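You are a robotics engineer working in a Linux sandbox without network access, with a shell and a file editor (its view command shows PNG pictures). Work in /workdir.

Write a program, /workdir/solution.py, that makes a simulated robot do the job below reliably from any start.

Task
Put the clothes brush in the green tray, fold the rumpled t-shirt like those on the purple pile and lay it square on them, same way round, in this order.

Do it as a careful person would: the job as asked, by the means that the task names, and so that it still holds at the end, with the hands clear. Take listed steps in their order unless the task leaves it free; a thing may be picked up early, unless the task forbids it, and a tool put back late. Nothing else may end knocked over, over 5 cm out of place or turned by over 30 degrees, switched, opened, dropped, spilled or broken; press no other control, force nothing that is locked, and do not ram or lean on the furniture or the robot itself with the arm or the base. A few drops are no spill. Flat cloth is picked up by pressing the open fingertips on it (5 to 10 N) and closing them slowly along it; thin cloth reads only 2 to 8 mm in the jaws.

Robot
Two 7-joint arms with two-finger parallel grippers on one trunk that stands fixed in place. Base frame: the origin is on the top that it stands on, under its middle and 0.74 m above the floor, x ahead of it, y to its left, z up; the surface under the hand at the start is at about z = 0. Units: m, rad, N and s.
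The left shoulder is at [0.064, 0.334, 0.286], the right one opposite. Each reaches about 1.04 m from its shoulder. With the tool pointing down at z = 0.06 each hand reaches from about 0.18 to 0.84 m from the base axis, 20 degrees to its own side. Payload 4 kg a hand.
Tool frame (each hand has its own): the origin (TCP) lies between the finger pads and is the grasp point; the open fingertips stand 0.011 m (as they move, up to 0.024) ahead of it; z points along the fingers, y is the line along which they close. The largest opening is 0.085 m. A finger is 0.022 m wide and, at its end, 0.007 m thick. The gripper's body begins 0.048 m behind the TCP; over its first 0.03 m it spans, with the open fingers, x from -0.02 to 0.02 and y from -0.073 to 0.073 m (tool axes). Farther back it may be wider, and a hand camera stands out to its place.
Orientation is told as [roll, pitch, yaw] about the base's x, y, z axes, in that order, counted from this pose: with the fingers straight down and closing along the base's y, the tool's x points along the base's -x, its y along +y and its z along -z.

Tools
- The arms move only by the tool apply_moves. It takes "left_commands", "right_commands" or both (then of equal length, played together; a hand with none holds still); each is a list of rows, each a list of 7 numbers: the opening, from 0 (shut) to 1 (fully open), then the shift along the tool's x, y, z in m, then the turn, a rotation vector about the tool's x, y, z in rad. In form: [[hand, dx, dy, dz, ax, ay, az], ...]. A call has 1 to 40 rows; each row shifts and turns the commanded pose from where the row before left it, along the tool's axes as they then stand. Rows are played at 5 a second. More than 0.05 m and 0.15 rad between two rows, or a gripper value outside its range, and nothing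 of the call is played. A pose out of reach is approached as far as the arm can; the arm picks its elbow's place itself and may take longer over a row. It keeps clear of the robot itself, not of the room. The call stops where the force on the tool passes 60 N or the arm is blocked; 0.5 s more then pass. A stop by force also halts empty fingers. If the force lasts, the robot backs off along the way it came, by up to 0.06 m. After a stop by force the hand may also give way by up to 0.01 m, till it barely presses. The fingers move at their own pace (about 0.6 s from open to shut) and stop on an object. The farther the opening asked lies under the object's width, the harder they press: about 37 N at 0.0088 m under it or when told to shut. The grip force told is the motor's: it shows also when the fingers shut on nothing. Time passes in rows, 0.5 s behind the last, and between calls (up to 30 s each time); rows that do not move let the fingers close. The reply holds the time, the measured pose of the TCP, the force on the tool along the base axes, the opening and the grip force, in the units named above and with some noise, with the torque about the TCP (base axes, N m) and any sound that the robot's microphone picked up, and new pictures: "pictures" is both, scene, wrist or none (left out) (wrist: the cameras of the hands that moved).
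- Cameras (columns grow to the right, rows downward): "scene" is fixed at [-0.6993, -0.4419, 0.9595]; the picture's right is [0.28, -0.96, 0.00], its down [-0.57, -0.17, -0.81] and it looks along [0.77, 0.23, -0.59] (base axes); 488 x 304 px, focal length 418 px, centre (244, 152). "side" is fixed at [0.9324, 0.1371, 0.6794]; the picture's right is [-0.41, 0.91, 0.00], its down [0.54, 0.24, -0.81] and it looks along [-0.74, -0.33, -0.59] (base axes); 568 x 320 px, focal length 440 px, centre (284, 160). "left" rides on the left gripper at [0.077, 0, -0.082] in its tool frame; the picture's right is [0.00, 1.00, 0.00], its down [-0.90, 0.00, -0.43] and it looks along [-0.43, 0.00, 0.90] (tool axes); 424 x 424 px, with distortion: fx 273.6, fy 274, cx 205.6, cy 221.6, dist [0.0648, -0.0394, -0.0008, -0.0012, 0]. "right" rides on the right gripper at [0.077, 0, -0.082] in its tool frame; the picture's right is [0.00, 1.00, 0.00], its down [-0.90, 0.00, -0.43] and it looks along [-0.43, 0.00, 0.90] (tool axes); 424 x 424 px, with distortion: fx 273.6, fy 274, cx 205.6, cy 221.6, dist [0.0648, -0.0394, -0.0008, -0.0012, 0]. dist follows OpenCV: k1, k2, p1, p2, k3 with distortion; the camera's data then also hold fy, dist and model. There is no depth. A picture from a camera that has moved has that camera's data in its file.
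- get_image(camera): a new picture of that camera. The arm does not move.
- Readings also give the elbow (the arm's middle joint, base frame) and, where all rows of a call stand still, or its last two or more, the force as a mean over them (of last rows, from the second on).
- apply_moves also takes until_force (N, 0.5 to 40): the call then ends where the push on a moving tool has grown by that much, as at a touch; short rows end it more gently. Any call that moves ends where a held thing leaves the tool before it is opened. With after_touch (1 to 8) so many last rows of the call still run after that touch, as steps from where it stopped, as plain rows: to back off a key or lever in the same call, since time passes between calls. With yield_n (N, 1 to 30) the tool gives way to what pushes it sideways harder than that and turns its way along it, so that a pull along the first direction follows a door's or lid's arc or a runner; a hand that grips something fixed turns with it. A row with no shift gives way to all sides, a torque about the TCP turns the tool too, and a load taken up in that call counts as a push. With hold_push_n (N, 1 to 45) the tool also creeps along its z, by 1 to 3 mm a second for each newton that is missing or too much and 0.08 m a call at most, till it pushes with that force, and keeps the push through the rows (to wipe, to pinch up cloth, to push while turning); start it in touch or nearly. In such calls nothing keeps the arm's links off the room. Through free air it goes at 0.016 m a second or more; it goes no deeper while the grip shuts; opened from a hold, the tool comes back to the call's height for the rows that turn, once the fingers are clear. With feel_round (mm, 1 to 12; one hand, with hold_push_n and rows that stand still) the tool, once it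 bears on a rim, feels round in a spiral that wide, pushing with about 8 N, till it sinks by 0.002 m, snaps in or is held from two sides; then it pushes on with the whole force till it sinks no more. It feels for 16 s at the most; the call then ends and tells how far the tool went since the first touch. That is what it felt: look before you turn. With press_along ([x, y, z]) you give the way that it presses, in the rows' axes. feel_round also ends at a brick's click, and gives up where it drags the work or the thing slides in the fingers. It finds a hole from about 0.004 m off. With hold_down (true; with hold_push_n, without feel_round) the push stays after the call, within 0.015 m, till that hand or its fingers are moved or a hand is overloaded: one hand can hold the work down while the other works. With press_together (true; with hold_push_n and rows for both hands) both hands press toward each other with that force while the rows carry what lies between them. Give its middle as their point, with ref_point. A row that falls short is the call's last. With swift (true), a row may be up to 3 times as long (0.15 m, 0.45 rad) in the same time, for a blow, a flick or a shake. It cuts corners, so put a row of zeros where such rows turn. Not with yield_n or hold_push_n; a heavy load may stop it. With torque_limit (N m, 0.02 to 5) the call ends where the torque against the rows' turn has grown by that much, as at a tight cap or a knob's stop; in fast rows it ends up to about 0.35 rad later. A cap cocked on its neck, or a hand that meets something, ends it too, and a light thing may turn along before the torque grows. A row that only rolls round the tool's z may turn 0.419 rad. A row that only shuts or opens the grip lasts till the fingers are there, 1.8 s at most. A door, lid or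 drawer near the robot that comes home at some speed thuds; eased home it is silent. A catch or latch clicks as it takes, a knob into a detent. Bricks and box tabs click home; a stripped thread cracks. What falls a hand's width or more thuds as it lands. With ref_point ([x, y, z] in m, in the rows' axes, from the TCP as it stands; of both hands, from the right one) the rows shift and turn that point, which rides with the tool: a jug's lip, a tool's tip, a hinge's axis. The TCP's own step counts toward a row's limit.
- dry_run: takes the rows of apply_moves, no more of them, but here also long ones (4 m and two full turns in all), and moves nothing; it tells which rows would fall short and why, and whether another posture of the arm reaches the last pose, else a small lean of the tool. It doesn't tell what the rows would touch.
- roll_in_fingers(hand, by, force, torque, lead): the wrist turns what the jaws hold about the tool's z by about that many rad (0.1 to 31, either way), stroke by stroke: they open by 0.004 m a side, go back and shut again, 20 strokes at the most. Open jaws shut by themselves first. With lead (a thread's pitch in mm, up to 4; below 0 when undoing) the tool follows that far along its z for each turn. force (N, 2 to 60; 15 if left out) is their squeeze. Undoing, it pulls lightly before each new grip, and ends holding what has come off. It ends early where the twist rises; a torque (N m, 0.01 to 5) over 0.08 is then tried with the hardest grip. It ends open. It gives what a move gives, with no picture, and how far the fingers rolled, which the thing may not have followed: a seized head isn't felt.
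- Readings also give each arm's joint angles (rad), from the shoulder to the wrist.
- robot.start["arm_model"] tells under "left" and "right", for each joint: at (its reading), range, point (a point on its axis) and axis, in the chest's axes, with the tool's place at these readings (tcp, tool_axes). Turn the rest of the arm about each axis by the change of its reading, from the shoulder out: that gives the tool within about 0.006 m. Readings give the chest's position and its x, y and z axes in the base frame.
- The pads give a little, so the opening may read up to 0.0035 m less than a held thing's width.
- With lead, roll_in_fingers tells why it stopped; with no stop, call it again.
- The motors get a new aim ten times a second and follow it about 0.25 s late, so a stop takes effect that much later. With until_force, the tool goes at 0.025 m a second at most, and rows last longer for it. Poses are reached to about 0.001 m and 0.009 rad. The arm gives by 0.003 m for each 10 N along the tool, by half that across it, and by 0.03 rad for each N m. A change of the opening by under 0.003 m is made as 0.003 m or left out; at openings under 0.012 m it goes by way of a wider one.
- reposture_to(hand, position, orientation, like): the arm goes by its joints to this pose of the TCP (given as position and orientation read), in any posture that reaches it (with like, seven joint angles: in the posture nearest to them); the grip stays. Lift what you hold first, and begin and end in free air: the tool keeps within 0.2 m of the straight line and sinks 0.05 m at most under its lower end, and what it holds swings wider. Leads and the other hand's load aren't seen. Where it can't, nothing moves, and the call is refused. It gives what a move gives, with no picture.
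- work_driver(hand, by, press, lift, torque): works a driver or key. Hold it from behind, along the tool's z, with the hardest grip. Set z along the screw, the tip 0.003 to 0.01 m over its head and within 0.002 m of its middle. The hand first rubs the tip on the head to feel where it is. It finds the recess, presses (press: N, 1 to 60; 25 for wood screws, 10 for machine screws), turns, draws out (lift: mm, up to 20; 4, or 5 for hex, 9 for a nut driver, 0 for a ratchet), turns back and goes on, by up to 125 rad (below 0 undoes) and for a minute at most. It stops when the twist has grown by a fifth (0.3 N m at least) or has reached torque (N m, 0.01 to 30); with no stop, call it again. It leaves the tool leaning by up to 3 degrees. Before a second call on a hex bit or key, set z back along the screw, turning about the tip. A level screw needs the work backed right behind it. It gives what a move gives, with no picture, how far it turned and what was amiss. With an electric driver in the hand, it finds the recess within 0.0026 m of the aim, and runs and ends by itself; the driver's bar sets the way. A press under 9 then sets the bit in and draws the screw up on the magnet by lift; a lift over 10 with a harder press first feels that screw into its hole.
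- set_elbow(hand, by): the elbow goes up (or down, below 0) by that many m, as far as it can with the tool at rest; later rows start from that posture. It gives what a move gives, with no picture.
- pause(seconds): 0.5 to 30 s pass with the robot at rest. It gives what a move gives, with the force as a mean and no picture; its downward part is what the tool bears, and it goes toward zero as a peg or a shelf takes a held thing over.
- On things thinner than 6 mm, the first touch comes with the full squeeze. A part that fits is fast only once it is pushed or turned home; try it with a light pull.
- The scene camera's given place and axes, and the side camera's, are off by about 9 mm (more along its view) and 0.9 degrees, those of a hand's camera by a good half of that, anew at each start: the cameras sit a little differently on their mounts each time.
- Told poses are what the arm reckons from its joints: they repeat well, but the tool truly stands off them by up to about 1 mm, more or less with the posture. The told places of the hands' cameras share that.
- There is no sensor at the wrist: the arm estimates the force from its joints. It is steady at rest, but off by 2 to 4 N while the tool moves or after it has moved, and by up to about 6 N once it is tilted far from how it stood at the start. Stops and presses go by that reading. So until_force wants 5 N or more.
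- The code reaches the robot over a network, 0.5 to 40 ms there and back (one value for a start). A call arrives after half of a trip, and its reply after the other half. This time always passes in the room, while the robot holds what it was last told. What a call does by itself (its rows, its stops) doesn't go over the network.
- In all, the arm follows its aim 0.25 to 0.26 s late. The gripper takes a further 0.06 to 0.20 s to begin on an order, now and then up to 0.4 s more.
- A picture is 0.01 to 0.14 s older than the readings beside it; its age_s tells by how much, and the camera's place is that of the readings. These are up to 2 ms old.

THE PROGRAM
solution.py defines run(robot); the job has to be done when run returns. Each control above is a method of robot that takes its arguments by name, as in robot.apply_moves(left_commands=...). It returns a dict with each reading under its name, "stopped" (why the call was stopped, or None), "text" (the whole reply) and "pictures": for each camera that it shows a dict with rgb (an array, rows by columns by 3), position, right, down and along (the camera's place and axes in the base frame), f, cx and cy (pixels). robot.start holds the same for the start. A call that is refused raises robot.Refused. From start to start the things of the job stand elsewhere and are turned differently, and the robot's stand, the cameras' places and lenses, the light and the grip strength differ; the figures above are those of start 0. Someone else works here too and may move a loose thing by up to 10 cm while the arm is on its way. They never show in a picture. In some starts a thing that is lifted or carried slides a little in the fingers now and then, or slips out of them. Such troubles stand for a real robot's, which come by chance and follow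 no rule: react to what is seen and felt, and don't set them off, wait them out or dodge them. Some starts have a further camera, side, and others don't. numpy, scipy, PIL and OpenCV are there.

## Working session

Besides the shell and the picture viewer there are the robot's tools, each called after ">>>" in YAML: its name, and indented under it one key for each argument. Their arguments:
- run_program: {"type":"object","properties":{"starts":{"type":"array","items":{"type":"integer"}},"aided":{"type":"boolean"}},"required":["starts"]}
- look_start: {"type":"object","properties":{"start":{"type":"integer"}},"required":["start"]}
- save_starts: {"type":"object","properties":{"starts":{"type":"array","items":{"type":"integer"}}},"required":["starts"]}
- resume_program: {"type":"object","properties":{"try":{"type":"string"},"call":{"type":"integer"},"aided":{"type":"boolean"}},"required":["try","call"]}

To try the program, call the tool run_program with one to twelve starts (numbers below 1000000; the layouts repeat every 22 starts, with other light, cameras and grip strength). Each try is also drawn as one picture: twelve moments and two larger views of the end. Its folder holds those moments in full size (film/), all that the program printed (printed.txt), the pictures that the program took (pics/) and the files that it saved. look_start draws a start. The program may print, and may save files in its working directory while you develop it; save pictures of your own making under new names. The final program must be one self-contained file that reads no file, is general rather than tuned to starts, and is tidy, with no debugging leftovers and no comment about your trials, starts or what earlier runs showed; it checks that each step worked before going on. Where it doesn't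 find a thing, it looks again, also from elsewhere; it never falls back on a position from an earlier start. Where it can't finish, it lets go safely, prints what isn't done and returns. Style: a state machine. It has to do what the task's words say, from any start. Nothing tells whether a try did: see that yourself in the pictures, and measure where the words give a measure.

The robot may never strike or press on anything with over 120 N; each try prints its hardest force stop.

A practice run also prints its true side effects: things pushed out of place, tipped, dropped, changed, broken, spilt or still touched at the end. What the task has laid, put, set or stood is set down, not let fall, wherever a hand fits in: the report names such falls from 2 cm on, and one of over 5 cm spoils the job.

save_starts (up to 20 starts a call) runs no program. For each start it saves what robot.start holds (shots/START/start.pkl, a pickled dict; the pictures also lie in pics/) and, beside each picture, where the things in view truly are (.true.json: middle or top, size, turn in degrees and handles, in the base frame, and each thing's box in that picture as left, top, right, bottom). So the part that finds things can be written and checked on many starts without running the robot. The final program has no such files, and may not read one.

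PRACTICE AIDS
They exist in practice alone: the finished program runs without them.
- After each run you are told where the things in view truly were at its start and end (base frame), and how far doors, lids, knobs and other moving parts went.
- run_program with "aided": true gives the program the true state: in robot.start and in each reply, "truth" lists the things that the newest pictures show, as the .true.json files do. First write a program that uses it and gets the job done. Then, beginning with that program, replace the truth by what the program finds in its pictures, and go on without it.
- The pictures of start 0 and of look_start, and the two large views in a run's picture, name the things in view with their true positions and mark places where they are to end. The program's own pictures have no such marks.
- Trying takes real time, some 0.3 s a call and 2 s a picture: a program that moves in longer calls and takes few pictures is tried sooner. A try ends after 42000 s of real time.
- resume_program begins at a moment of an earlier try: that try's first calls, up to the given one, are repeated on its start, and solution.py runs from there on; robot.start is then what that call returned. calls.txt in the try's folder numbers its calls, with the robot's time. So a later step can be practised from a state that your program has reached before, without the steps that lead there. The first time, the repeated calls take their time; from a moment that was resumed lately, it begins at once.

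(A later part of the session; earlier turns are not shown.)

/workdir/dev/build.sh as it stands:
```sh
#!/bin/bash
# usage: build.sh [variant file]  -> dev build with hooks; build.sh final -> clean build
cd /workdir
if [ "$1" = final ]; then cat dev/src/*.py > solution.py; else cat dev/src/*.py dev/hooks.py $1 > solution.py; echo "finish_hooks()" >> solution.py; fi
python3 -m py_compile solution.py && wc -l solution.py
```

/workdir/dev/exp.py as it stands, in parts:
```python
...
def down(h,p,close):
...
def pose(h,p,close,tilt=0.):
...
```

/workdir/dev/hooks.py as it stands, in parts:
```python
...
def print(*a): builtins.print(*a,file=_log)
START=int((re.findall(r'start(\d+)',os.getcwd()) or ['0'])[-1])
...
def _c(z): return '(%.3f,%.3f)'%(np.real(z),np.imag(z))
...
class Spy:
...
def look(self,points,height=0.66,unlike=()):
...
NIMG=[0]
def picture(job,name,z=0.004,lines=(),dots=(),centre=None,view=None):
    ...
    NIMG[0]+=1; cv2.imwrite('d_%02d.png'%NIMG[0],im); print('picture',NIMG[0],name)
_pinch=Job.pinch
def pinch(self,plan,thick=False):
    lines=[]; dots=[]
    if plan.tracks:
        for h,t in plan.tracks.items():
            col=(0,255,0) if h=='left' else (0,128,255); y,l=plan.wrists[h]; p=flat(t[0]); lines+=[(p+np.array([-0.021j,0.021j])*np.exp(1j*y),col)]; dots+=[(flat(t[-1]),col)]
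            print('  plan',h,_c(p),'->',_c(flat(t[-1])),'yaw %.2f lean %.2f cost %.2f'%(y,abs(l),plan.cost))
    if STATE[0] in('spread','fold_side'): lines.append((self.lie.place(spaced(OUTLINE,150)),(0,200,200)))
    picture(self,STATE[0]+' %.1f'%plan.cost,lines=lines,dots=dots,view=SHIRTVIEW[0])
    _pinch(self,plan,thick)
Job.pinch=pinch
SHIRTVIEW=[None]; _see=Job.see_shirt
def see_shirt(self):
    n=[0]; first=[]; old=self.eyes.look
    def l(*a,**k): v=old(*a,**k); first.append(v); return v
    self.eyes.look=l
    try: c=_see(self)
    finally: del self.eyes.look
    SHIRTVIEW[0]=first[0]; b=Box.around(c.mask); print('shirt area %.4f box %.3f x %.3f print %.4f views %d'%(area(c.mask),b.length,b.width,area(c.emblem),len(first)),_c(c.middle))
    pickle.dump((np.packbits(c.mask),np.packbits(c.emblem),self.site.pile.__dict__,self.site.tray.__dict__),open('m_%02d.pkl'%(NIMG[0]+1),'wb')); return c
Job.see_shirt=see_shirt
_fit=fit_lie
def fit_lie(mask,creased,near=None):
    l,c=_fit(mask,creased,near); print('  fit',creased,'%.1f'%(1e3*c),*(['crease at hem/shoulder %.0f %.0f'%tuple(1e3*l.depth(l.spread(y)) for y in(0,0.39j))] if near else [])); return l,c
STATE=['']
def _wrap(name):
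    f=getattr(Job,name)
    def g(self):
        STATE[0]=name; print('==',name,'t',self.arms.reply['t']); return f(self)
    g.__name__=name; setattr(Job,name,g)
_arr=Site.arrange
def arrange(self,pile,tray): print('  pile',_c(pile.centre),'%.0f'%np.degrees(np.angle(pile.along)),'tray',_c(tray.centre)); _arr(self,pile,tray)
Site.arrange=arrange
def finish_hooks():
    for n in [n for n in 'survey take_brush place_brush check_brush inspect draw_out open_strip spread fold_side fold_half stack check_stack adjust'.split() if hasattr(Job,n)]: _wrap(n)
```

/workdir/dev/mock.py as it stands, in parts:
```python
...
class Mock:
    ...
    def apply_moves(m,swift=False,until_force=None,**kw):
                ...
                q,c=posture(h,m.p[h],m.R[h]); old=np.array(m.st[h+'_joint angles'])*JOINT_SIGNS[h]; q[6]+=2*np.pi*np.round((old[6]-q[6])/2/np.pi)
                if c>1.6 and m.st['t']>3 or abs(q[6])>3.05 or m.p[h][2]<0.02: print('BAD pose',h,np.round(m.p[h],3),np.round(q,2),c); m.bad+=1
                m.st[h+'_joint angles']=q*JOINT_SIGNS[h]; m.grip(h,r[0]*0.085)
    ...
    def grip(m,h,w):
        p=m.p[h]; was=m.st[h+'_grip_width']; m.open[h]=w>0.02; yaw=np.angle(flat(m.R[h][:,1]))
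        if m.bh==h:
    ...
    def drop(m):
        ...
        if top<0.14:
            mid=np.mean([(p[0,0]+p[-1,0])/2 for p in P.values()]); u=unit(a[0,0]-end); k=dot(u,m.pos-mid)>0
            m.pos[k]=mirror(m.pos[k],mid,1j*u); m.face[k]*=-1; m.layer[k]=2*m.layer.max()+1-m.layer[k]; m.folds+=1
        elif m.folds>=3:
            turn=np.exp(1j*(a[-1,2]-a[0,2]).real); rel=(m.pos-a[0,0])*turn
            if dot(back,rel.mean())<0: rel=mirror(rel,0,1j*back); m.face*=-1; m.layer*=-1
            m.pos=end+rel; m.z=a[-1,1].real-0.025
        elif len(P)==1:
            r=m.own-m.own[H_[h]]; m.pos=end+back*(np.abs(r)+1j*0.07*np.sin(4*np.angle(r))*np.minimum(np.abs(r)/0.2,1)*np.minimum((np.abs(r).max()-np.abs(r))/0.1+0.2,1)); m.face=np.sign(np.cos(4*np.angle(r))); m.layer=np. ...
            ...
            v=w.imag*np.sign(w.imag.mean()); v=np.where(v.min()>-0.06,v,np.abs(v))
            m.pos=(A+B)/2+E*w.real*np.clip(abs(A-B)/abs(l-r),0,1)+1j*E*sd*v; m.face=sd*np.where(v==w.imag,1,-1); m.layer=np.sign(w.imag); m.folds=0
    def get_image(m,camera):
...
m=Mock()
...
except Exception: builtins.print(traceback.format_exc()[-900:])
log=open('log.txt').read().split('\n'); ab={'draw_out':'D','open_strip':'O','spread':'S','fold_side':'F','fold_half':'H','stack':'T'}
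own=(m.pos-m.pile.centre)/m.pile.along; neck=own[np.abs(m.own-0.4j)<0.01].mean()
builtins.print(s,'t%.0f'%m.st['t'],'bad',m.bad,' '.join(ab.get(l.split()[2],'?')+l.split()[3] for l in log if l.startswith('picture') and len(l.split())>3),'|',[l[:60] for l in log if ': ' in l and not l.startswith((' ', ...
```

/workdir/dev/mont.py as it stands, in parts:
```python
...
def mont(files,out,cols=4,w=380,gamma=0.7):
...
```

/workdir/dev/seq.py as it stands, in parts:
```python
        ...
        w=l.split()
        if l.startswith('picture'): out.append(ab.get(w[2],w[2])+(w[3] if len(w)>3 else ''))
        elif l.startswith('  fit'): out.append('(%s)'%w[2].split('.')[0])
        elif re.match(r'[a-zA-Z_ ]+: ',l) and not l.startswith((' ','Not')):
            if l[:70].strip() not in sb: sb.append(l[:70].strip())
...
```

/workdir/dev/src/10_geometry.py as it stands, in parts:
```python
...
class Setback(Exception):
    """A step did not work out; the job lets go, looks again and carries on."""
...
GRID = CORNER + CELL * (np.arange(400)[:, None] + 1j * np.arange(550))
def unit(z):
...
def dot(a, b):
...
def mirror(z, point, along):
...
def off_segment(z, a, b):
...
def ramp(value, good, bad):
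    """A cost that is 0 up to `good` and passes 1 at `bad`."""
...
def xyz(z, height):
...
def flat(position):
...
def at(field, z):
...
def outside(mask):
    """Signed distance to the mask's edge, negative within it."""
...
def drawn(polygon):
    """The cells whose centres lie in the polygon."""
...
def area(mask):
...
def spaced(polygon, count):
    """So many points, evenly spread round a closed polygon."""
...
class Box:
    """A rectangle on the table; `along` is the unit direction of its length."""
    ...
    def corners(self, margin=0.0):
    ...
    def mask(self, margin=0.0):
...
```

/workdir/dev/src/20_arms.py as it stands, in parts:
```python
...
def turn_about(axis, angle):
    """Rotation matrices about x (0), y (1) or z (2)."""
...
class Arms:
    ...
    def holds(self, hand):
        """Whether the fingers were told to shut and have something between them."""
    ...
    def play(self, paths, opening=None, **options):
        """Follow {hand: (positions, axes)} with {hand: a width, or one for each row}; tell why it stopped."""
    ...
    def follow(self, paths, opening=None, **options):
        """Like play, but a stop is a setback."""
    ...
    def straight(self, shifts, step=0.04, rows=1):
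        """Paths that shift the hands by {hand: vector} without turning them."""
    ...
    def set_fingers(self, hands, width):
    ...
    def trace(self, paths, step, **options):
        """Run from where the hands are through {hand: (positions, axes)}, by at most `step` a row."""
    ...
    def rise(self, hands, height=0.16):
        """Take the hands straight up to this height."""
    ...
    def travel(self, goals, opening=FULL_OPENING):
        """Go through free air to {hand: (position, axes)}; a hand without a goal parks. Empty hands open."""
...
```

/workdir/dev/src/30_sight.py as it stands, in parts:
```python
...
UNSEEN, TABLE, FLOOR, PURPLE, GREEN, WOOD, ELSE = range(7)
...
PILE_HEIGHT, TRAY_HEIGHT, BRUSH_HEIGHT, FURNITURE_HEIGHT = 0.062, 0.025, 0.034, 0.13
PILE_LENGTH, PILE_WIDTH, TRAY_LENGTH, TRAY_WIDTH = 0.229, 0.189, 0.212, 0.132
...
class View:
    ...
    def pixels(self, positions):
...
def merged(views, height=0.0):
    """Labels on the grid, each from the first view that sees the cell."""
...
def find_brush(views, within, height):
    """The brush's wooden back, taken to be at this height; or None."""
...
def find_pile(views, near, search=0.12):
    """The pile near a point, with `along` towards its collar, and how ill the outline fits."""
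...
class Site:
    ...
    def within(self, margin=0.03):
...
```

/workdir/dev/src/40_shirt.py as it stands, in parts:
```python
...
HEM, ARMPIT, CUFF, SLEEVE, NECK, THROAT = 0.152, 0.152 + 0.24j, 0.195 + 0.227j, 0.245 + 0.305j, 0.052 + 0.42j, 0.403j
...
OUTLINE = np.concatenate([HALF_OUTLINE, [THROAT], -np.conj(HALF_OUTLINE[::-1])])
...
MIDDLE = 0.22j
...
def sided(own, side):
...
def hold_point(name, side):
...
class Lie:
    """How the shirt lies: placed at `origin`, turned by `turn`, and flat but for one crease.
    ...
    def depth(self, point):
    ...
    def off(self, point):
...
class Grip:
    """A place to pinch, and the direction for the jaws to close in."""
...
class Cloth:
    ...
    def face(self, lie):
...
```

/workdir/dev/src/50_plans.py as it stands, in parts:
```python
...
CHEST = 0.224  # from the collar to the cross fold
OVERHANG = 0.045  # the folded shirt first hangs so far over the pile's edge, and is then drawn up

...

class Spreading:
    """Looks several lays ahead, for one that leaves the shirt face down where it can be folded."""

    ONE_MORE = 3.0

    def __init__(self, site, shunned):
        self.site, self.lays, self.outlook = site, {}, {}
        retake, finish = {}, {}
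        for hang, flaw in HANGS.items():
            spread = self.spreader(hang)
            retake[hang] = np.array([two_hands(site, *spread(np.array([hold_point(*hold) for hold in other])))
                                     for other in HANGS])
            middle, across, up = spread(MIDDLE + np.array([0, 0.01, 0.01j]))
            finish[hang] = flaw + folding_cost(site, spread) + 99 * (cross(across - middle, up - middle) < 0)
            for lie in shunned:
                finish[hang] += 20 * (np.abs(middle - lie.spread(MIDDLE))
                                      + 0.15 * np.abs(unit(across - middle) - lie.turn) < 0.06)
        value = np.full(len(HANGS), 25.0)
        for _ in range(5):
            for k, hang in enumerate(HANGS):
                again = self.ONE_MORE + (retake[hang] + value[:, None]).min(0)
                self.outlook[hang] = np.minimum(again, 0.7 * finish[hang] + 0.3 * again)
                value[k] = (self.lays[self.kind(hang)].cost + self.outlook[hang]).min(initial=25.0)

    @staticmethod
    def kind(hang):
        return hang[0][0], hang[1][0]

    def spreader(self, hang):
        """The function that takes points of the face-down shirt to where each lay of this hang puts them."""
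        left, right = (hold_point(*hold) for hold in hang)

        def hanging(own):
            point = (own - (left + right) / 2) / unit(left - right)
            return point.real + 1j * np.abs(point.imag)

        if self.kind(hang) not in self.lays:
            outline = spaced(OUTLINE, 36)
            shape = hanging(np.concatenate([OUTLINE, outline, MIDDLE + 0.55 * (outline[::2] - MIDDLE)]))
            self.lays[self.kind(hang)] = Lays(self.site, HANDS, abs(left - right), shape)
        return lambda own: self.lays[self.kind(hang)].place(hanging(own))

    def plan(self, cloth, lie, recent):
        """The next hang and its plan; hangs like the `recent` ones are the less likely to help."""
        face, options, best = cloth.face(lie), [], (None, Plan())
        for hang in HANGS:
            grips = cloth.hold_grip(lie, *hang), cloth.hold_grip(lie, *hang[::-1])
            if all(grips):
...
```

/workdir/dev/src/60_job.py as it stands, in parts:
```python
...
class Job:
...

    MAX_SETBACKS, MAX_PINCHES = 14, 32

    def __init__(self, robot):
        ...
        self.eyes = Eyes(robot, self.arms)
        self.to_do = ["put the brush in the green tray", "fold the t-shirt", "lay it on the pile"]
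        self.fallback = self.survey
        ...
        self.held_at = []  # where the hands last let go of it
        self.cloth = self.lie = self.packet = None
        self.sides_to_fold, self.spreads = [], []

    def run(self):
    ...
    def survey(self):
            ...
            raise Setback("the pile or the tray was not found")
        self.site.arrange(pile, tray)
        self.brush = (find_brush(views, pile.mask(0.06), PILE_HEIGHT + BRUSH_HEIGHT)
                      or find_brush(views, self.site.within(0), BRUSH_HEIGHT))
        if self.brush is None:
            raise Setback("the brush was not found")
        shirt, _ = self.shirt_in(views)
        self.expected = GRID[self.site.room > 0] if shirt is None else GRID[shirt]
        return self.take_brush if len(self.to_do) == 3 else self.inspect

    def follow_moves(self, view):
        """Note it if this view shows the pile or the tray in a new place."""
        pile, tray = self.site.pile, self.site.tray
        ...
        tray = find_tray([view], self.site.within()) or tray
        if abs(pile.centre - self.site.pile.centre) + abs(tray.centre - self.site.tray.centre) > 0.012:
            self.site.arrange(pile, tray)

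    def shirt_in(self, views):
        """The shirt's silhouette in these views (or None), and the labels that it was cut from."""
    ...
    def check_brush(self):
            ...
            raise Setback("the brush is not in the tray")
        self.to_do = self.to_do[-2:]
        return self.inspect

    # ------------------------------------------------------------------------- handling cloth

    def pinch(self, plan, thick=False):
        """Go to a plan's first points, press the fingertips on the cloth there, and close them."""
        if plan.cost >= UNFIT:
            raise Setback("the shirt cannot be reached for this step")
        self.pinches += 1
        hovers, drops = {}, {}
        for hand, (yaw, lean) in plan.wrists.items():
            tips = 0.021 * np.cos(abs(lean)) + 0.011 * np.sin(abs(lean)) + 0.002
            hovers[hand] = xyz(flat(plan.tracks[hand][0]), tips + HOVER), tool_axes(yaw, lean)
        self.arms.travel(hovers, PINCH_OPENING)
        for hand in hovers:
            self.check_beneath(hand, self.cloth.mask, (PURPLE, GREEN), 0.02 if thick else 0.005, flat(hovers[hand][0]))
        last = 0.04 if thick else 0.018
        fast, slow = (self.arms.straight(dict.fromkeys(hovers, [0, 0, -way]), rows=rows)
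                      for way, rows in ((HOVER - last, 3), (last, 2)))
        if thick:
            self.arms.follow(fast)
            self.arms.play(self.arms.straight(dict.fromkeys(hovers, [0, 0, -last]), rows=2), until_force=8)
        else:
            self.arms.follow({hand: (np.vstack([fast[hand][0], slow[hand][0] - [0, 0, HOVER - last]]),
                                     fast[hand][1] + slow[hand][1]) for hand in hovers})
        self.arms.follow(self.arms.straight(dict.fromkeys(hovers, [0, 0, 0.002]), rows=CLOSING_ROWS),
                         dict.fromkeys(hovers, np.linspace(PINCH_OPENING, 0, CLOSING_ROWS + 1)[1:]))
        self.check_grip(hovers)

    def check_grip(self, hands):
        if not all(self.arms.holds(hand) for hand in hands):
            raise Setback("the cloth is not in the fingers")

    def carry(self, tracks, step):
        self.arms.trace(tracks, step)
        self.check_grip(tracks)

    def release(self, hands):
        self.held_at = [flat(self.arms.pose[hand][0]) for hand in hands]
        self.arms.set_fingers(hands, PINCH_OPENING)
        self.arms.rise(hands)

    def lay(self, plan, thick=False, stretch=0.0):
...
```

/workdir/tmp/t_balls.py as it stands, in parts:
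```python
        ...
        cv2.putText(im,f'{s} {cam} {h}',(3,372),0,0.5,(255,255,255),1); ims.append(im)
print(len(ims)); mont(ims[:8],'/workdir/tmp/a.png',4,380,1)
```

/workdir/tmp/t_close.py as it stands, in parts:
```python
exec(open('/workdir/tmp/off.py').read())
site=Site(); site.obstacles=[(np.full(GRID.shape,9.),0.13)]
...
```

```bash
cd /workdir && python3 - <<'E'
p='dev/src/50_plans.py'; s=open(p).read()
a=s.index('class Spreading'); b=s.index('    @staticmethod\n    def kind')
s=s[:a]+'''class Spreading:
    """Looks several lays ahead, for one that leaves the shirt face down where it can be folded."""

    ONE_MORE, HOPELESS = 3.0, 25.0

    def __init__(self, site):
        self.site, self.lays, self.lies = site, {}, {}
        self.retake, self.finish, self.rehearsed, self.outlook = {}, {}, {}, {}
        for hang, flaw in HANGS.items():
            spread = self.spreader(hang)
            self.retake[hang] = np.array([two_hands(site, *spread(np.array([hold_point(*hold) for hold in other])))
                                          for other in HANGS])
            middle, across, up = spread(MIDDLE + np.array([0, 0.01, 0.01j]))
            turn = unit(up - middle) / 1j
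            self.lies[hang] = Lie(middle - turn * MIDDLE, turn)
            self.finish[hang] = flaw + folding_cost(site, spread) + 99 * (dot(turn, across - middle) < 0)
            self.rehearsed[hang] = np.zeros(len(middle), bool)
        for _ in range(10):
            untried = [(value, hang, k) for hang, (value, k) in self.solve().items()
                       if value < self.HOPELESS and self.finish[hang][k] < self.outlook[hang][k]
                       and not self.rehearsed[hang][k]]
            if not untried:
                break
            _, hang, k = min(untried)
            lie = Lie(self.lies[hang].origin[k], self.lies[hang].turn[k])
            self.can_fold(Cloth(drawn(lie.spread(OUTLINE))), lie)

    def can_fold(self, cloth, lie):
        """Rehearse the folding of a flat shirt, and bear the outcome in mind for lays like it."""
        cost = rehearse(self.site, cloth, lie)
        for hang, lies in self.lies.items():
            near = np.abs(lies.spread(MIDDLE) - lie.spread(MIDDLE)) + 0.2 * np.abs(lies.turn - lie.turn) < 0.07
            extra = 0.3 * max(cost - 3, 0) * ~self.rehearsed[hang] if cost < HARDEST_FOLD else 15
            self.finish[hang] += near * extra
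            self.rehearsed[hang] |= near
        return cost < HARDEST_FOLD

    def solve(self):
        """Work out the cost of what follows each lay; return each hang's best lay, by cost and index."""
        best = dict.fromkeys(HANGS, (self.HOPELESS, None))
        for _ in range(5):
            for hang in HANGS:
                again = self.ONE_MORE + (self.retake[hang] + [[value] for value, _ in best.values()]).min(0)
                self.outlook[hang] = np.minimum(again, 0.7 * self.finish[hang] + 0.3 * again)
                cost = np.append(self.lays[self.kind(hang)].cost + self.outlook[hang], self.HOPELESS)
                best[hang] = cost.min(), cost.argmin()
        return best

'''+s[b:]
s=s.replace('''        face, options, best = cloth.face(lie), [], (None, Plan())
''','''        face, options, best = cloth.face(lie), [], (None, Plan())
        self.solve()
''')
s=s.replace('''OVERHANG = 0.045 ''','''HARDEST_FOLD = 14.0
OVERHANG = 0.045 ''')
open(p,'w').write(s)

p='dev/src/60_job.py'; s=open(p).read()
a=s.index('    # ------------------------------------------------------------------------- handling cloth')
s=s[:a]+'''    # ------------------------------------------------------------------------- handling cloth

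    def pinch(self, plan, thick=False):
        """Go to a plan's first points, press the fingertips on the cloth there, and close them."""
        if plan.cost >= UNFIT:
            raise Setback("the shirt cannot be reached for this step")
        arms, low = self.arms, plan.part(1)
        self.pinches += 1
        arms.travel(plan.part(0), PINCH_OPENING)
        for hand, (position, _) in low.items():
            if position[2] < PILE_HEIGHT:
                self.check_beneath(hand, self.cloth.mask, (PURPLE, GREEN), 0.015 if thick else 0.005, flat(position))
        last = 0.04 if thick else 0.03
        arms.trace({hand: ([position + [0, 0, last]], [axes]) for hand, (position, axes) in low.items()}, 0.035)
        if thick:
            arms.play(arms.straight(dict.fromkeys(low, [0, 0, -last]), rows=2), until_force=8)
        else:
            arms.follow({hand: (position + np.outer([0.016, 0.007, 0], [0, 0, 1]), [axes] * 3)
                         for hand, (position, axes) in low.items()})
        arms.follow(arms.straight(dict.fromkeys(low, [0, 0, 0.002]), rows=5),
                    dict.fromkeys(low, np.linspace(PINCH_OPENING, 0, 6)[1:]))
        self.check_grip(low)

    def check_grip(self, hands):
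        if not all(self.arms.holds(hand) for hand in hands):
            raise Setback("the cloth is not in the fingers")

    def carry(self, paths, step):
        self.arms.trace(paths, step)
        self.check_grip(paths)

    def release(self, plan, sweep=0.03):
        """Let go, stroke the pinched pleat out forwards, and take the hands away."""
        arms, hands = self.arms, list(plan.paths)
        self.held_at = [flat(arms.pose[hand][0]) for hand in hands]
        arms.set_fingers(hands, 0.024)
        if sweep:
            arms.follow(arms.straight(dict.fromkeys(hands, xyz(sweep * plan.heading, 0.004)), rows=2))
        arms.trace({hand: ([arms.pose[hand][0] + [0, 0, 0.04], positions[-1]], axes[-2:])
                    for hand, (positions, axes) in plan.paths.items()}, 0.045)

    def lay(self, plan, thick=False, stretch=0.0):
        """Hang the shirt up and lay it out; two hands first pull it taut, by `stretch` at most."""
        arms, top = self.arms, LIFT_ROWS + 1
        self.pinch(plan, thick)
        self.expected = plan.lands
        if len(plan.paths) == 2:
            slack = (0.02 + stretch / 2) * np.clip((np.arange(len(plan.paths["left"][0])) - 1) / LIFT_ROWS, 0, 1)
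            self.carry(plan.widened(-slack).part(slice(2, top + 1)), 0.07)
            line = flat(plan.paths["left"][0][top] - plan.paths["right"][0][top])
            pull = xyz(unit(line) * (0.02 + stretch) / 2, 0)
            arms.play(arms.straight({"left": pull, "right": -pull}, 0.01), until_force=5)
            self.check_grip(HANDS)
            plan = plan.widened(abs(flat(arms.pose["left"][0] - arms.pose["right"][0])) - abs(line) - 0.008)
        else:
            self.carry(plan.part(slice(2, top + 1)), 0.08)
        self.carry(plan.part(slice(top, -1)), 0.055)
        self.release(plan)

    def let_go(self):
        """Set down what the hands hold on a free part of the table, open them and lift them clear."""
        arms = self.arms
        for attempt in (self.carry_aside, self.set_down, lambda: arms.set_fingers(HANDS, 0.06),
                        lambda: arms.rise(HANDS, 0.2)):
            try:
                attempt()
            except Setback as setback:
                print(f"letting go: {setback}")

    def carry_aside(self):
        """If a hand is up with a load, take it to where the table is free."""
        arms = self.arms
        loaded = [hand for hand in HANDS if arms.holds(hand) and arms.pose[hand][0][2] > 0.095]
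        if not loaded:
            return
        hand = min(loaded, key=lambda hand: abs(abs(flat(arms.pose[hand][0]) - BASE[hand]) - 0.45))
        arms.set_fingers([OTHER[hand]], 0.06)
        position, axes = arms.pose[hand]
        cost = self.site.ease[hand] + ramp(self.site.room, 0.2, 0.1) + np.abs(GRID - flat(position))
        place = GRID.ravel()[cost.argmin()]
        turned = turn_about(2, np.angle((place - BASE[hand]) / (flat(position) - BASE[hand]))) @ axes
        arms.travel({hand: (xyz(place, 0.3), turned)})
        self.expected, self.held_at = Box(place, 1, 0.3, 0.3).corners(), []
        if len(self.to_do) == 3:
            self.brush = replace(self.brush, centre=place)

    def set_down(self):
        arms = self.arms
        heights = {hand: arms.pose[hand][0][2] for hand in HANDS if arms.holds(hand)}
        if heights and min(heights.values()) > 0.04:
            arms.play(arms.straight(dict.fromkeys(heights, [0, 0, min(0.14 - min(heights.values()), 0)]), 0.03))
            arms.play(arms.straight({hand: [0, 0, 0.027 - arms.pose[hand][0][2]] for hand in heights}), until_force=6)

    # ------------------------------------------------------------------------- spreading the shirt

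    def inspect(self):
        """See how the shirt lies, and choose what to do with it."""
        self.fallback, self.folded_sides = self.inspect, []
        self.to_do = list(self.STEPS[1:])
        cloth = self.see_shirt()
        self.lie, misfit = fit_lie(cloth.mask, creased=False)
        flat_lie = cloth.flat_lie(self.lie) if misfit < 0.016 else None
        if flat_lie:
            self.lie = flat_lie
            ready = cloth.face(flat_lie) < 0 and self.spreading().can_fold(cloth, flat_lie)
            return self.fold_side if ready else self.spread
        creased, creased_misfit = fit_lie(cloth.mask, creased=True)
        if creased_misfit < 0.8 * misfit:
            self.lie, misfit = creased, creased_misfit
        if misfit < 0.016:
            return self.spread
        return self.open_strip if len(self.held_at) == 1 else self.draw_out

    def spreading(self):
        self.strategy = self.strategy or Spreading(self.site)
        return self.strategy

    def draw_out(self):
        """Lift the shirt by the corner farthest from where it was last held, and lay it out long."""
        cloth, held = self.cloth, self.held_at or [self.cloth.middle]
        far = {tip: off_segment(tip, held[0], held[-1]) for tip in cloth.tips()}
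        plan = plan_draw_out(self.site, cloth, [(cloth.tip_grip(tip), 30 * (max(far.values()) - far[tip]))
                                                for tip in far])
        if plan.cost >= UNFIT:
            inner = GRID[outside(cloth.mask) < -0.012]
            ease = np.min([at(self.site.ease[hand], inner) for hand in HANDS], 0)
            plan = plan_draw_out(self.site, cloth, [(Grip(inner[ease.argmin()], 1), 0)])
        self.lay(plan, thick=True)
        return self.inspect

    def open_strip(self):
        """Take a strip by both its ends, so that it unrolls."""
        tips = self.cloth.tips()
        ends = max(((a, b) for a in tips for b in tips), key=lambda pair: abs(pair[0] - pair[1]))
        if abs(ends[0] - ends[1]) < MIN_STRIP:
            return self.draw_out
        plan = plan_open_strip(self.site, self.cloth, [self.cloth.tip_grip(tip) for tip in ends])
        if plan.cost >= UNFIT:
            return self.draw_out
        self.lay(plan, stretch=0.07)
        return self.inspect

    def spread(self):
        """Take the shirt by two known parts, and lay it out flat, in the end face down."""
        hang, plan = self.spreading().plan(self.cloth, self.lie, self.hangs[-3:])
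        if plan.cost >= UNFIT:
            return self.draw_out
        self.hangs.append(hang)
        self.lay(plan, stretch=0.015)
        return self.inspect

    # ------------------------------------------------------------------------- folding

    def turn_over(self, plan):
        self.pinch(plan)
        self.carry(plan.part(slice(2, -1)), 0.025)
        self.release(plan)

    def start_over(self, reason):
        print(f"Spreading the shirt again: {reason}")
        self.held_at = []
        return self.inspect

    def fold_side(self):
        """Fold one side, with its sleeve, on to the back."""
        plans = {side: plan_side_fold(self.site, self.cloth, self.lie, side)
                 for side in (1, -1) if side not in self.folded_sides}
        side = min(plans, key=lambda side: plans[side].cost)
        if plans[side].cost >= UNFIT:
            return self.draw_out
        self.turn_over(plans[side])
        self.folded_sides.append(side)
        return self.check_side if len(plans) == 2 else self.check_strip

    def check_side(self):
        self.fallback = self.check_side
        side, cloth = self.folded_sides[0], self.see_shirt()
        lie, misfit = fit_lie(cloth.mask, creased=True, near=side_folded(self.lie, side))
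        if misfit > 0.012 or np.abs(lie.depth(lie.spread(sided(CREASE, side)))).max() > 0.022:
            return self.start_over("the first side fold is off")
        self.lie = Lie(lie.origin, lie.turn)
        return self.fold_side

    def check_strip(self):
        self.fallback = self.check_strip
        self.folded, ragged = self.see_shirt().squared(1j * self.lie.turn)
        if ragged > 0.018 or abs(self.folded.width - PILE_WIDTH) > 0.025 or abs(self.folded.length - NECK.imag) > 0.025:
            return self.start_over("the side folds are off")
        return self.fold_across

    def fold_across(self):
        """Fold the hem up to below the collar."""
        plan = plan_cross_fold(self.site, self.cloth, self.folded)
        if plan.cost >= UNFIT:
            return self.draw_out
        self.turn_over(plan)
        return self.check_packet

    def check_packet(self):
        self.fallback = self.check_packet
        self.folded, ragged = self.see_shirt().squared(self.folded.along)
        if ragged > 0.018 or abs(self.folded.width - PILE_WIDTH) > 0.025 or abs(self.folded.length - PILE_LENGTH) > 0.025:
            return self.start_over("the cross fold is off")
        self.to_do = list(self.STEPS[2:])
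        return self.stack

    # ------------------------------------------------------------------------- stacking

    def see_pile(self):
        views = []
        for height in (0.5, 0.6):
            views.insert(0, self.eyes.look(self.site.pile.corners(0.03), height, unlike=views))
            pile, misfit = find_pile(views, self.site.pile.centre)
            if misfit < 0.007:
                self.site.arrange(pile, self.site.tray)
                return pile, merged(views, PILE_HEIGHT)
        self.fallback = self.survey
        raise Setback("the pile was not found")

    def stack(self):
        """Turn the folded shirt over on to the pile."""
        self.see_pile()
        plan = plan_transfer(self.site, self.cloth, self.folded)
        if plan.cost >= UNFIT:
            return self.draw_out
        self.pinch(plan)
        self.carry(plan.part(slice(2, -1)), 0.03)
        self.release(plan, sweep=0)
        return self.check_stack

    def check_stack(self):
        self.eyes.look(self.site.pile.corners(0.03), 0.5)
        self.to_do = []
        return None


MIN_STRIP = 0.42


def run(robot):
    Job(robot).run()
'''
s=s.replace('''    MAX_SETBACKS, MAX_PINCHES = 14, 32
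''','''    STEPS = "put the brush in the green tray", "fold the t-shirt", "lay it on the pile"
    MAX_SETBACKS, MAX_PINCHES = 14, 32
''').replace('''["put the brush in the green tray", "fold the t-shirt", "lay it on the pile"]''','list(self.STEPS)')
s=s.replace('''        self.cloth = self.lie = self.packet = None
        self.sides_to_fold, self.spreads = [], []
''','''        self.cloth = self.lie = self.folded = self.strategy = None
        self.folded_sides, self.hangs = [], []
''')
s=s.replace('''        self.site.arrange(pile, tray)
        self.brush = (find_brush(views, pile.mask(0.06), PILE_HEIGHT + BRUSH_HEIGHT)
                      or find_brush(views, self.site.within(0), BRUSH_HEIGHT))
        if self.brush is None:
            raise Setback("the brush was not found")
        shirt, _ = self.shirt_in(views)
        self.expected = GRID[self.site.room > 0] if shirt is None else GRID[shirt]
        return self.take_brush if len(self.to_do) == 3 else self.inspect
''','''        self.site.arrange(pile, tray)
        shirt, _ = self.shirt_in(views)
        self.expected, self.strategy = GRID[self.site.room > 0 if shirt is None else shirt], None
        if len(self.to_do) < 3:
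            return self.inspect
        self.brush = (find_brush(views, pile.mask(0.06), PILE_HEIGHT + BRUSH_HEIGHT)
                      or find_brush(views, self.site.within(0), BRUSH_HEIGHT))
        if self.brush is None:
            raise Setback("the brush was not found")
        return self.take_brush
''')
s=s.replace('''abs(tray.centre - self.site.tray.centre) > 0.012:
            self.site.arrange(pile, tray)
''','''abs(tray.centre - self.site.tray.centre) > 0.012:
            self.site.arrange(pile, tray)
            self.strategy = None
''')
s=s.replace('''        self.to_do = self.to_do[-2:]
        return self.inspect
''','''        return self.inspect
''')
open(p,'w').write(s)

p='dev/hooks.py'; s=open(p).read()
a=s.index('_pinch=Job.pinch'); b=s.index('SHIRTVIEW=[None]')
s=s[:a]+'''_pinch=Job.pinch
def pinch(self,plan,thick=False):
    lines=[]; dots=[]
    if plan.paths:
        for h,(P,A) in plan.paths.items():
            col=(0,255,0) if h=='left' else (0,128,255); p=flat(P[1]+TIP/2*A[1][:,2]); lines+=[(p+np.array([-0.02,0.02])*flat(A[1][:,1]),col)]; dots+=[(flat(P[-2]),col)]
            print('  plan',h,_c(p),'->',_c(flat(P[-2])),'lean %.2f max %.2f end %.2f cost %.2f'%(np.arccos(-A[1][2,2]),np.arccos(-A[1:-1,2,2]).max(),np.arccos(-A[-2][2,2]),plan.cost))
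    if STATE[0] in('spread','fold_side'): lines.append((self.lie.place(spaced(OUTLINE,150)),(0,200,200)))
    if STATE[0] in('fold_across','stack'): lines.append((self.folded.corners()[[0,1,2,3,0]],(0,200,200)))
    tag=STATE[0]+('_'+''.join(n[:2] for n,_ in self.hangs[-1]) if STATE[0]=='spread' else '')
    picture(self,tag+' %.1f'%plan.cost,lines=lines,dots=dots,view=SHIRTVIEW[0])
    _pinch(self,plan,thick)
Job.pinch=pinch
_sqd=Cloth.squared
def squared(self,along):
    b,r=_sqd(self,along); print('  squared %.3f x %.3f ragged %.0f turn %.1f'%(b.length,b.width,1e3*r,np.degrees(np.angle(b.along/along)))); return b,r
Cloth.squared=squared
_reh=rehearse
def rehearse(site,cloth,lie):
    c=_reh(site,cloth,lie); print('  rehearse',_c(lie.spread(MIDDLE)),'%.0f %.1f'%(np.degrees(np.angle(1j*lie.turn)),c)); return c
rehearse.__name__='rehearse'
def film(self,name,at_=None):
    for cam in [c for c in('scene','side') if c in self.arms.robot.start['pictures']][-1:]:
        try: p=self.arms.robot.get_image(camera=cam)['pictures'][cam]
        except KeyError: return
        o=np.array([p['right'],p['down'],p['along']])@(at_-p['position']); u,v=o[:2]/o[2]*p['f']+[p['cx'],p['cy']]; k=0.45*p['f']/o[2]/360
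        im=cv2.warpAffine(p['rgb'][:,:,::-1],np.array([[k,0,u-180*k],[0,k,v-180*k]]),(360,360),flags=cv2.INTER_CUBIC|cv2.WARP_INVERSE_MAP)
        cv2.putText(im,'%d %s'%(START,name),(3,352),0,0.5,(255,255,255),1); cv2.imwrite('f_%02d_%s.png'%(NIMG[0],name),im)
def pile_picture(job,name,z=0.07):
    v=LAST[-1]; pile=job.site.pile; N=360; size=0.34; t=np.linspace(-size/2,size/2,N); fine=pile.centre+pile.along*(-t[:,None]-1j*t[None,:])
    im=cv2.remap(v.picture['rgb'],*v.pixels(xyz(fine,z)),cv2.INTER_CUBIC)[:,:,::-1].copy(); q=(pile.corners()-pile.centre)/pile.along
    cv2.polylines(im,[np.int32(np.round(np.stack([-q.imag/size+.5,-q.real/size+.5],-1)*(N-1)))],True,(0,255,255),1)
    cv2.putText(im,'%d %s'%(START,name),(3,352),0,0.5,(255,255,255),1); cv2.imwrite('p_%02d_%s.png'%(NIMG[0],name),im)
    pickle.dump((v.picture,v.axes,v.labels,pile.__dict__),open('p_%02d_%s.pkl'%(NIMG[0],name),'wb'))
_sp=Job.see_pile
def see_pile(self): r=_sp(self); pile_picture(self,'before',0.058); return r
Job.see_pile=see_pile
_cs=Job.check_stack
def check_stack(self):
    try: return _cs(self)
    finally:
        pile_picture(self,'after')
Job.check_stack=check_stack
_so=Job.start_over
def start_over(self,reason): picture(self,'bad',view=SHIRTVIEW[0]); return _so(self,reason)
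Job.start_over=start_over
'''+s[b:]
s=s.replace("fold_side fold_half stack check_stack adjust","fold_side check_side check_strip fold_across check_packet stack check_stack take_off")
s=s.replace("tuple(1e3*l.depth(l.spread(y)) for y in(0,0.39j))","tuple(1e3*l.depth(l.spread(y)) for y in(0,0.4j))")
open(p,'w').write(s)

p='dev/mock.py'; s=open(p).read()
s=s.replace('''        elif m.folds>=3:
            turn=np.exp(1j*(a[-1,2]-a[0,2]).real); rel=(m.pos-a[0,0])*turn
            if dot(back,rel.mean())<0: rel=mirror(rel,0,1j*back); m.face*=-1; m.layer*=-1
            m.pos=end+rel; m.z=a[-1,1].real-0.025
''','''        elif m.folds>=3 and len(P)==2:
            (l0,l1),(r0,r1)=[P[h][[0,-1],0] for h in HANDS]; rel=(m.pos-(l0+r0)/2)*unit(l1-r1)/unit(l0-r0)
            if dot(back,rel.mean())<0: rel=mirror(rel,0,unit(l1-r1)); m.face*=-1; m.layer*=-1
            m.pos=(l1+r1)/2+rel; m.z=a[-1,1].real-0.035
''')
s=s.replace("mid=np.mean([(p[0,0]+p[-1,0])/2 for p in P.values()]); u=unit(a[0,0]-end);","u=unit(a[0,0]-end); mid=np.mean([(p[0,0]+p[-1,0])/2 for p in P.values()])-0.011*u;")
s=s.replace("m.pos=(A+B)/2+E*w.real","m.pos=(A+B)/2-0.015*back+E*w.real")
s=s.replace("m.open[h]=w>0.02;","m.open[h]=w>0.02; p=p+0.01*m.R[h][:,2]*[1,1,0];").replace("m.p[h][2]<0.02:","m.p[h][2]<0.017:")
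s=s.replace("'fold_half':'H'","'fold_across':'H'").replace("ab.get(l.split()[2],'?')","ab.get(l.split()[2],l.split()[2][7:])")
open(p,'w').write(s)
p='dev/seq.py'; s=open(p).read()
s=s.replace("'fold_half':'H'","'fold_across':'H'").replace("ab.get(w[2],w[2])","ab.get(w[2],w[2].replace('spread_',''))")
s=s.replace("        elif re.match(","        elif l.startswith('  squared'): out.append('{%.0fx%.0f r%s}'%(1e3*float(w[1]),1e3*float(w[3]),w[5]))\n        elif re.match(").replace('s[:330]','s[:420]')
open(p,'w').write(s)
E
dev/build.sh && cat > dev/mockall.sh <<'E'
#!/bin/bash
printf '%s\n' "$@" | xargs -P2 -n1 env OMP_NUM_THREADS=1 OPENBLAS_NUM_THREADS=1 python3 /workdir/dev/mock.py 2>&1 | cut -c1-400
E
chmod +x dev/mockall.sh; time dev/mockall.sh 0 1 2 15
```

```text
1955 solution.py
0 t324 bad 0 D0.7 D0.5 O1.1 slhe6.3 F0.1 F0.6 H1.6 T2.5 | [] Done. neck 0.098 -0.001
1 t376 bad 0 D0.7 D0.6 O1.5 slsl11.5 hehe13.1 slhe10.8 F0.7 F6.5 H1.3 T2.0 | [] Done. neck 0.097 0.002
2 t357 bad 0 D0.6 D1.1 O2.0 slsl14.6 slhe11.5 F2.6 F6.7 H1.2 T2.4 | [] Done. neck 0.095 0.000
15 t311 bad 0 D0.6 D0.7 O0.7 slhe6.9 F0.2 F1.0 H0.8 T6.1 | [] Done. neck 0.094 -0.001
real	1m4.632s
user	1m44.953s
sys	0m7.174s
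```

```bash
cd /workdir; time dev/mockall.sh 3 4 5 6 7 8 9 10 11 12 13 14 16 17 18 19 20 21
```

```text
4 t338 bad 0 D0.8 D0.9 O1.3 hesl10.6 F0.5 F3.4 H1.2 T1.9 | [] Done. neck 0.098 -0.006
5 t389 bad 0 D0.6 D0.8 O2.6 slhe11.3 hehe8.9 F0.6 F1.7 H1.2 T1.5 | [] Done. neck 0.096 -0.003
3 t1369 bad 2 D1.7 D1.9 D1.5 D1.7 D1.5 D1.7 D1.5 D1.7 D1.5 D1.7 D1.5 D1.7 D1.5 D1.7 D1.5 D1.7 D1.5 D1.7 D1.5 D1.7 D1.5 D1.7 D1.5 D1.7 D1.5 D1.7 D1.5 D1.7 D1.5 D1.7 D1.5 D1.7 D1.5 | ['place_brush: the tray was not found under the brush', 'Not done: fold the t-shirt; lay it on the pile'] Not done: fold the t neck -0.177 0.391
6 t342 bad 0 D0.7 D0.7 O2.4 hehe16.3 slhe17.0 F3.4 F6.3 H1.0 T1.8 | [] Done. neck 0.094 -0.001
7 t345 bad 0 D0.7 D0.7 O1.9 slsl14.5 slhe11.9 F0.5 F6.4 H1.1 T3.3 | [] Done. neck 0.097 0.000
9 t357 bad 0 D0.9 D0.9 O2.8 shsh13.0 hehe9.8 F0.2 F1.3 H1.4 T3.6 | [] Done. neck 0.094 0.004
8 t1248 bad 0 D0.7 D0.9 D0.7 D0.7 D0.7 D0.7 D0.7 D0.7 D0.7 D0.7 D0.7 D0.7 D0.7 D0.7 D0.7 D0.7 D0.7 D0.7 D0.7 D0.7 D0.7 D0.7 D0.7 D0.7 D0.7 D0.7 D0.7 D0.7 D0.7 D0.7 D0.7 D0.7 D0.7 | ['Not done: fold the t-shirt; lay it on the pile'] Not done: fold the t neck -0.256 0.184
10 t314 bad 0 D0.5 D0.5 O1.3 hesl10.1 F0.4 F0.9 H1.3 T3.2 | [] Done. neck 0.096 -0.005
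11 t311 bad 0 D0.5 D0.5 O1.9 hehe17.0 F6.2 F10.4 H1.0 T2.0 | [] Done. neck 0.094 -0.002
12 t362 bad 0 D0.6 D0.9 O2.6 hehe18.1 slhe15.0 F0.8 F6.8 H1.5 T2.0 | [] Done. neck 0.104 0.001
13 t385 bad 0 D0.5 D0.5 O1.6 slsl13.5 hehe12.6 slhe11.8 F3.0 F6.9 H1.8 T1.7 | [] Done. neck 0.101 -0.001
14 t371 bad 0 D0.7 D0.7 O3.7 hesl9.9 hesl10.1 F0.7 F1.5 H1.2 T1.9 | [] Done. neck 0.093 -0.000
16 t337 bad 0 D0.5 D0.5 O1.1 slhe5.6 F0.1 F0.3 H2.4 T3.9 | [] Done. neck 0.095 -0.000
17 t540 bad 0 D0.7 D0.8 D0.8 D0.8 D0.8 D0.8 D0.8 D0.8 O3.0 hesl9.2 F0.6 F2.3 H1.3 T1.5 | [] Done. neck 0.095 -0.002
18 t371 bad 0 D0.5 D0.5 O1.0 hesl6.2 hesl4.5 F0.2 F0.3 H1.5 T2.5 | ['check_brush: the brush is not in the tray'] Done. neck 0.097 -0.003
20 t335 bad 2 D0.6 D0.5 O1.1 slhe8.5 F1.2 F1.7 H0.8 T4.2 | [] Done. neck 0.095 -0.009
21 t357 bad 0 D0.7 D0.9 O1.3 hehe11.2 slhe8.8 F0.2 F1.1 H1.0 T4.6 | [] Done. neck 0.095 0.003
19 t1162 bad 0 D0.9 D0.5 O1.7 shsh13.2 hesl15.5 hesl15.9 shsh15.8 slsl15.4 hehe16.3 shsh14.3 slhe16.1 slhe15.9 slhe16.7 slsl15.8 hehe15.3 shsh14.3 slhe16.4 slhe15.9 slhe16.7 slsl16.0 hehe15.3 shsh14.2 slhe16.4 slhe15.9 slhe16.7 slsl15.8 hehe15.3 shsh14.3 slhe16.5 slhe15.9 slhe16.7 slsl15.8 hehe15.3 | ['Not done: fold the t-shirt; lay it on the pile'] Not done: fold the t neck 0.379 0.097
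real	5m35.555s
user	9m52.201s
sys	0m41.303s
```

```bash
cd /workdir && cat > tmp/t_flat.py <<'E'
exec(open('/workdir/tmp/off.py').read())
ims=[]
for f in sorted(glob.glob('/workdir/runs/%s_start*/m_*.pkl'%sys.argv[1])):
    a,b,_,_=pickle.load(open(f,'rb')); m,e=(np.unpackbits(x)[:GRID.size].reshape(GRID.shape).astype(bool) for x in(a,b))
    if area(m)<0.11: continue
    c=Cloth(m,e); lie,mis=fit_lie(m,False)
    if mis>0.016: continue
    fl=c.flat_lie(lie); l=fl or lie; N=150; t=np.linspace(-.3,.3,N); fine=l.spread(0.21j+t[None,:]-1j*t[:,None])
    im=np.where(at(m,fine)[...,None],(160,90,160),(255,255,255)).astype('u1'); im[at(e,fine)]=(0,0,0); o=(OUTLINE-.21j+.3-.3j)/.6*N
    cv2.polylines(im,[np.int32(np.stack([o.real,-o.imag],-1))],True,(0,160,0) if fl else (0,0,255),1)
    cv2.putText(im,'%s %s %.0f f%d'%(f.split('start')[1].split('/')[0],f[-6:-4],1e3*mis,c.face(l)),(2,146),0,0.4,(0,0,0),1); ims.append(im)
print(len(ims)); mont(ims,'/workdir/tmp/a.png',9,150,1)
E
python3 tmp/t_flat.py 010
```

```text
12
```

View /workdir/tmp/a.png

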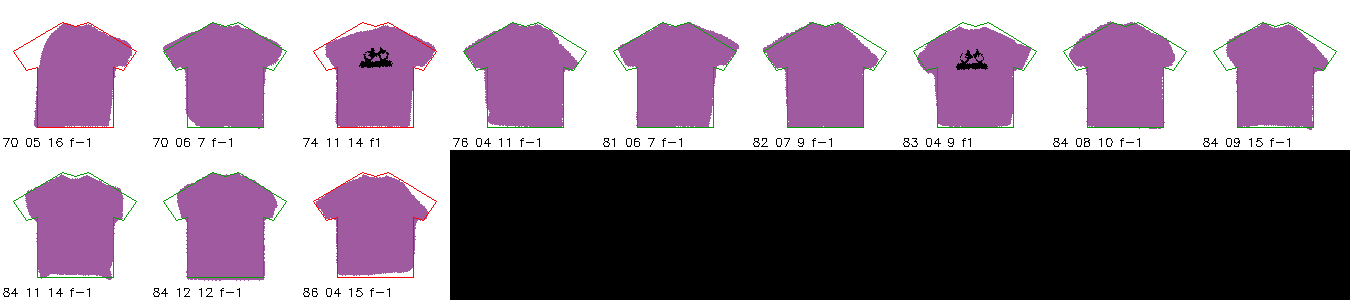

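```bash
cd /workdir && grep -E "rehearse|picture|fit" tmp/m_start19/log.txt | sed -n 1,70p | cut -c1-70 | tr '\n' ';' | cut -c1-2400; echo; grep -E "^shirt|picture" tmp/m_start8/log.txt | head -12; grep -B3 -A3 "not in the tray" tmp/m_start18/log.txt | cut -c1-200;  grep -E "pile" tmp/m_start18/log.txt | head; python3 dev/mont.py tmp/b.png 4 300 tmp/m_start8/d_0[2-5].png tmp/m_start19/d_0[5-8].png
```

```text
  fit False 49.6;  fit True 36.5;picture 1 draw_out 0.9;  fit False 44.4;  fit True 32.9;picture 2 draw_out 0.5;  fit False 42.5;  fit True 27.7;picture 3 open_strip 1.7;  fit False 26.5;  fit True 2.0;  rehearse (0.383,0.330) 143 9.8;  rehearse (0.369,0.371) 152 13.3;  rehearse (0.400,0.292) 134 10.9;  rehearse (0.406,-0.168) -125 2.8;  rehearse (0.429,0.271) 118 5.9;  rehearse (0.414,0.275) -91 11.3;  rehearse (0.450,0.232) -100 6.8;  rehearse (0.390,0.320) -82 14.4;  rehearse (0.449,0.191) -109 7.1;  rehearse (0.450,0.216) -27 50.0;picture 4 spread_shsh 13.2;  fit False 17.5;  fit True 4.8;picture 5 spread_hesl 15.5;  fit False 5.3;  fit True 3.0;picture 6 spread_hesl 15.9;  fit False 7.8;  rehearse (0.409,-0.168) -125 50.0;picture 7 spread_shsh 15.8;  fit False 15.0;  fit True 2.7;picture 8 spread_slsl 15.4;  fit False 24.5;  fit True 2.5;picture 9 spread_hehe 16.3;  fit False 2.1;picture 10 spread_shsh 14.3;  fit False 14.7;  fit True 2.3;picture 11 spread_slhe 16.1;  fit False 11.1;  fit True 5.5;picture 12 spread_slhe 15.9;  fit False 10.7;  fit True 5.2;picture 13 spread_slhe 16.7;  fit False 11.1;  fit True 6.0;picture 14 spread_slsl 15.8;  fit False 28.2;  fit True 2.5;picture 15 spread_hehe 15.3;  fit False 5.1;picture 16 spread_shsh 14.3;  fit False 13.9;  fit True 2.2;picture 17 spread_slhe 16.4;  fit False 10.8;  fit True 5.1;picture 18 spread_slhe 15.9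;  fit False 11.3;  fit True 5.6;picture 19 spread_slhe 16.7;  fit False 11.3;  fit True 5.6;picture 20 spread_slsl 16.0;  fit False 25.5;  fit True 2.3;

shirt area 0.0300 box 0.214 x 0.206 print 0.0012 views 1 (0.395,0.214)
picture 1 draw_out 0.7
shirt area 0.0345 box 0.352 x 0.155 print 0.0004 views 1 (0.335,0.315)
picture 2 draw_out 0.9
shirt area 0.0482 box 0.456 x 0.155 print 0.0044 views 1 (0.339,0.270)
picture 3 draw_out 0.7
shirt area 0.0502 box 0.466 x 0.156 print 0.0014 views 1 (0.345,0.264)
picture 4 draw_out 0.7
shirt area 0.0499 box 0.456 x 0.155 print 0.0043 views 1 (0.340,0.265)
picture 5 draw_out 0.7
shirt area 0.0491 box 0.460 x 0.155 print 0.0000 views 1 (0.346,0.266)
picture 6 draw_out 0.7
== check_brush t 69.4
   t72.4 r0 repost r [0.198 0.024 0.359] dq 0.00 
   t73.1 +0.7 r0 n1 r [0.198 0.024 0.359] F[0 0 0] w85.0 dq[0.0 0.0 -0.0]  
check_brush: the brush is not in the tray
   t73.8 +0.7 r0 n1 l [0.222 0.582 0.460] F[0 0 0] w60.0 dq[0.0 0.0 0.0] r [0.198 0.024 0.359] F[0 0 0] w60.0 dq[0.0 0.0 -0.0]  
== take_brush t 73.80000000000001
   t76.8 r0 repost r [0.403 -0.296 0.412] dq 0.00 
  pile (0.273,-0.414) -33 tray (0.203,0.132)
  pile (0.274,-0.416) -34 tray (0.203,0.132)
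```

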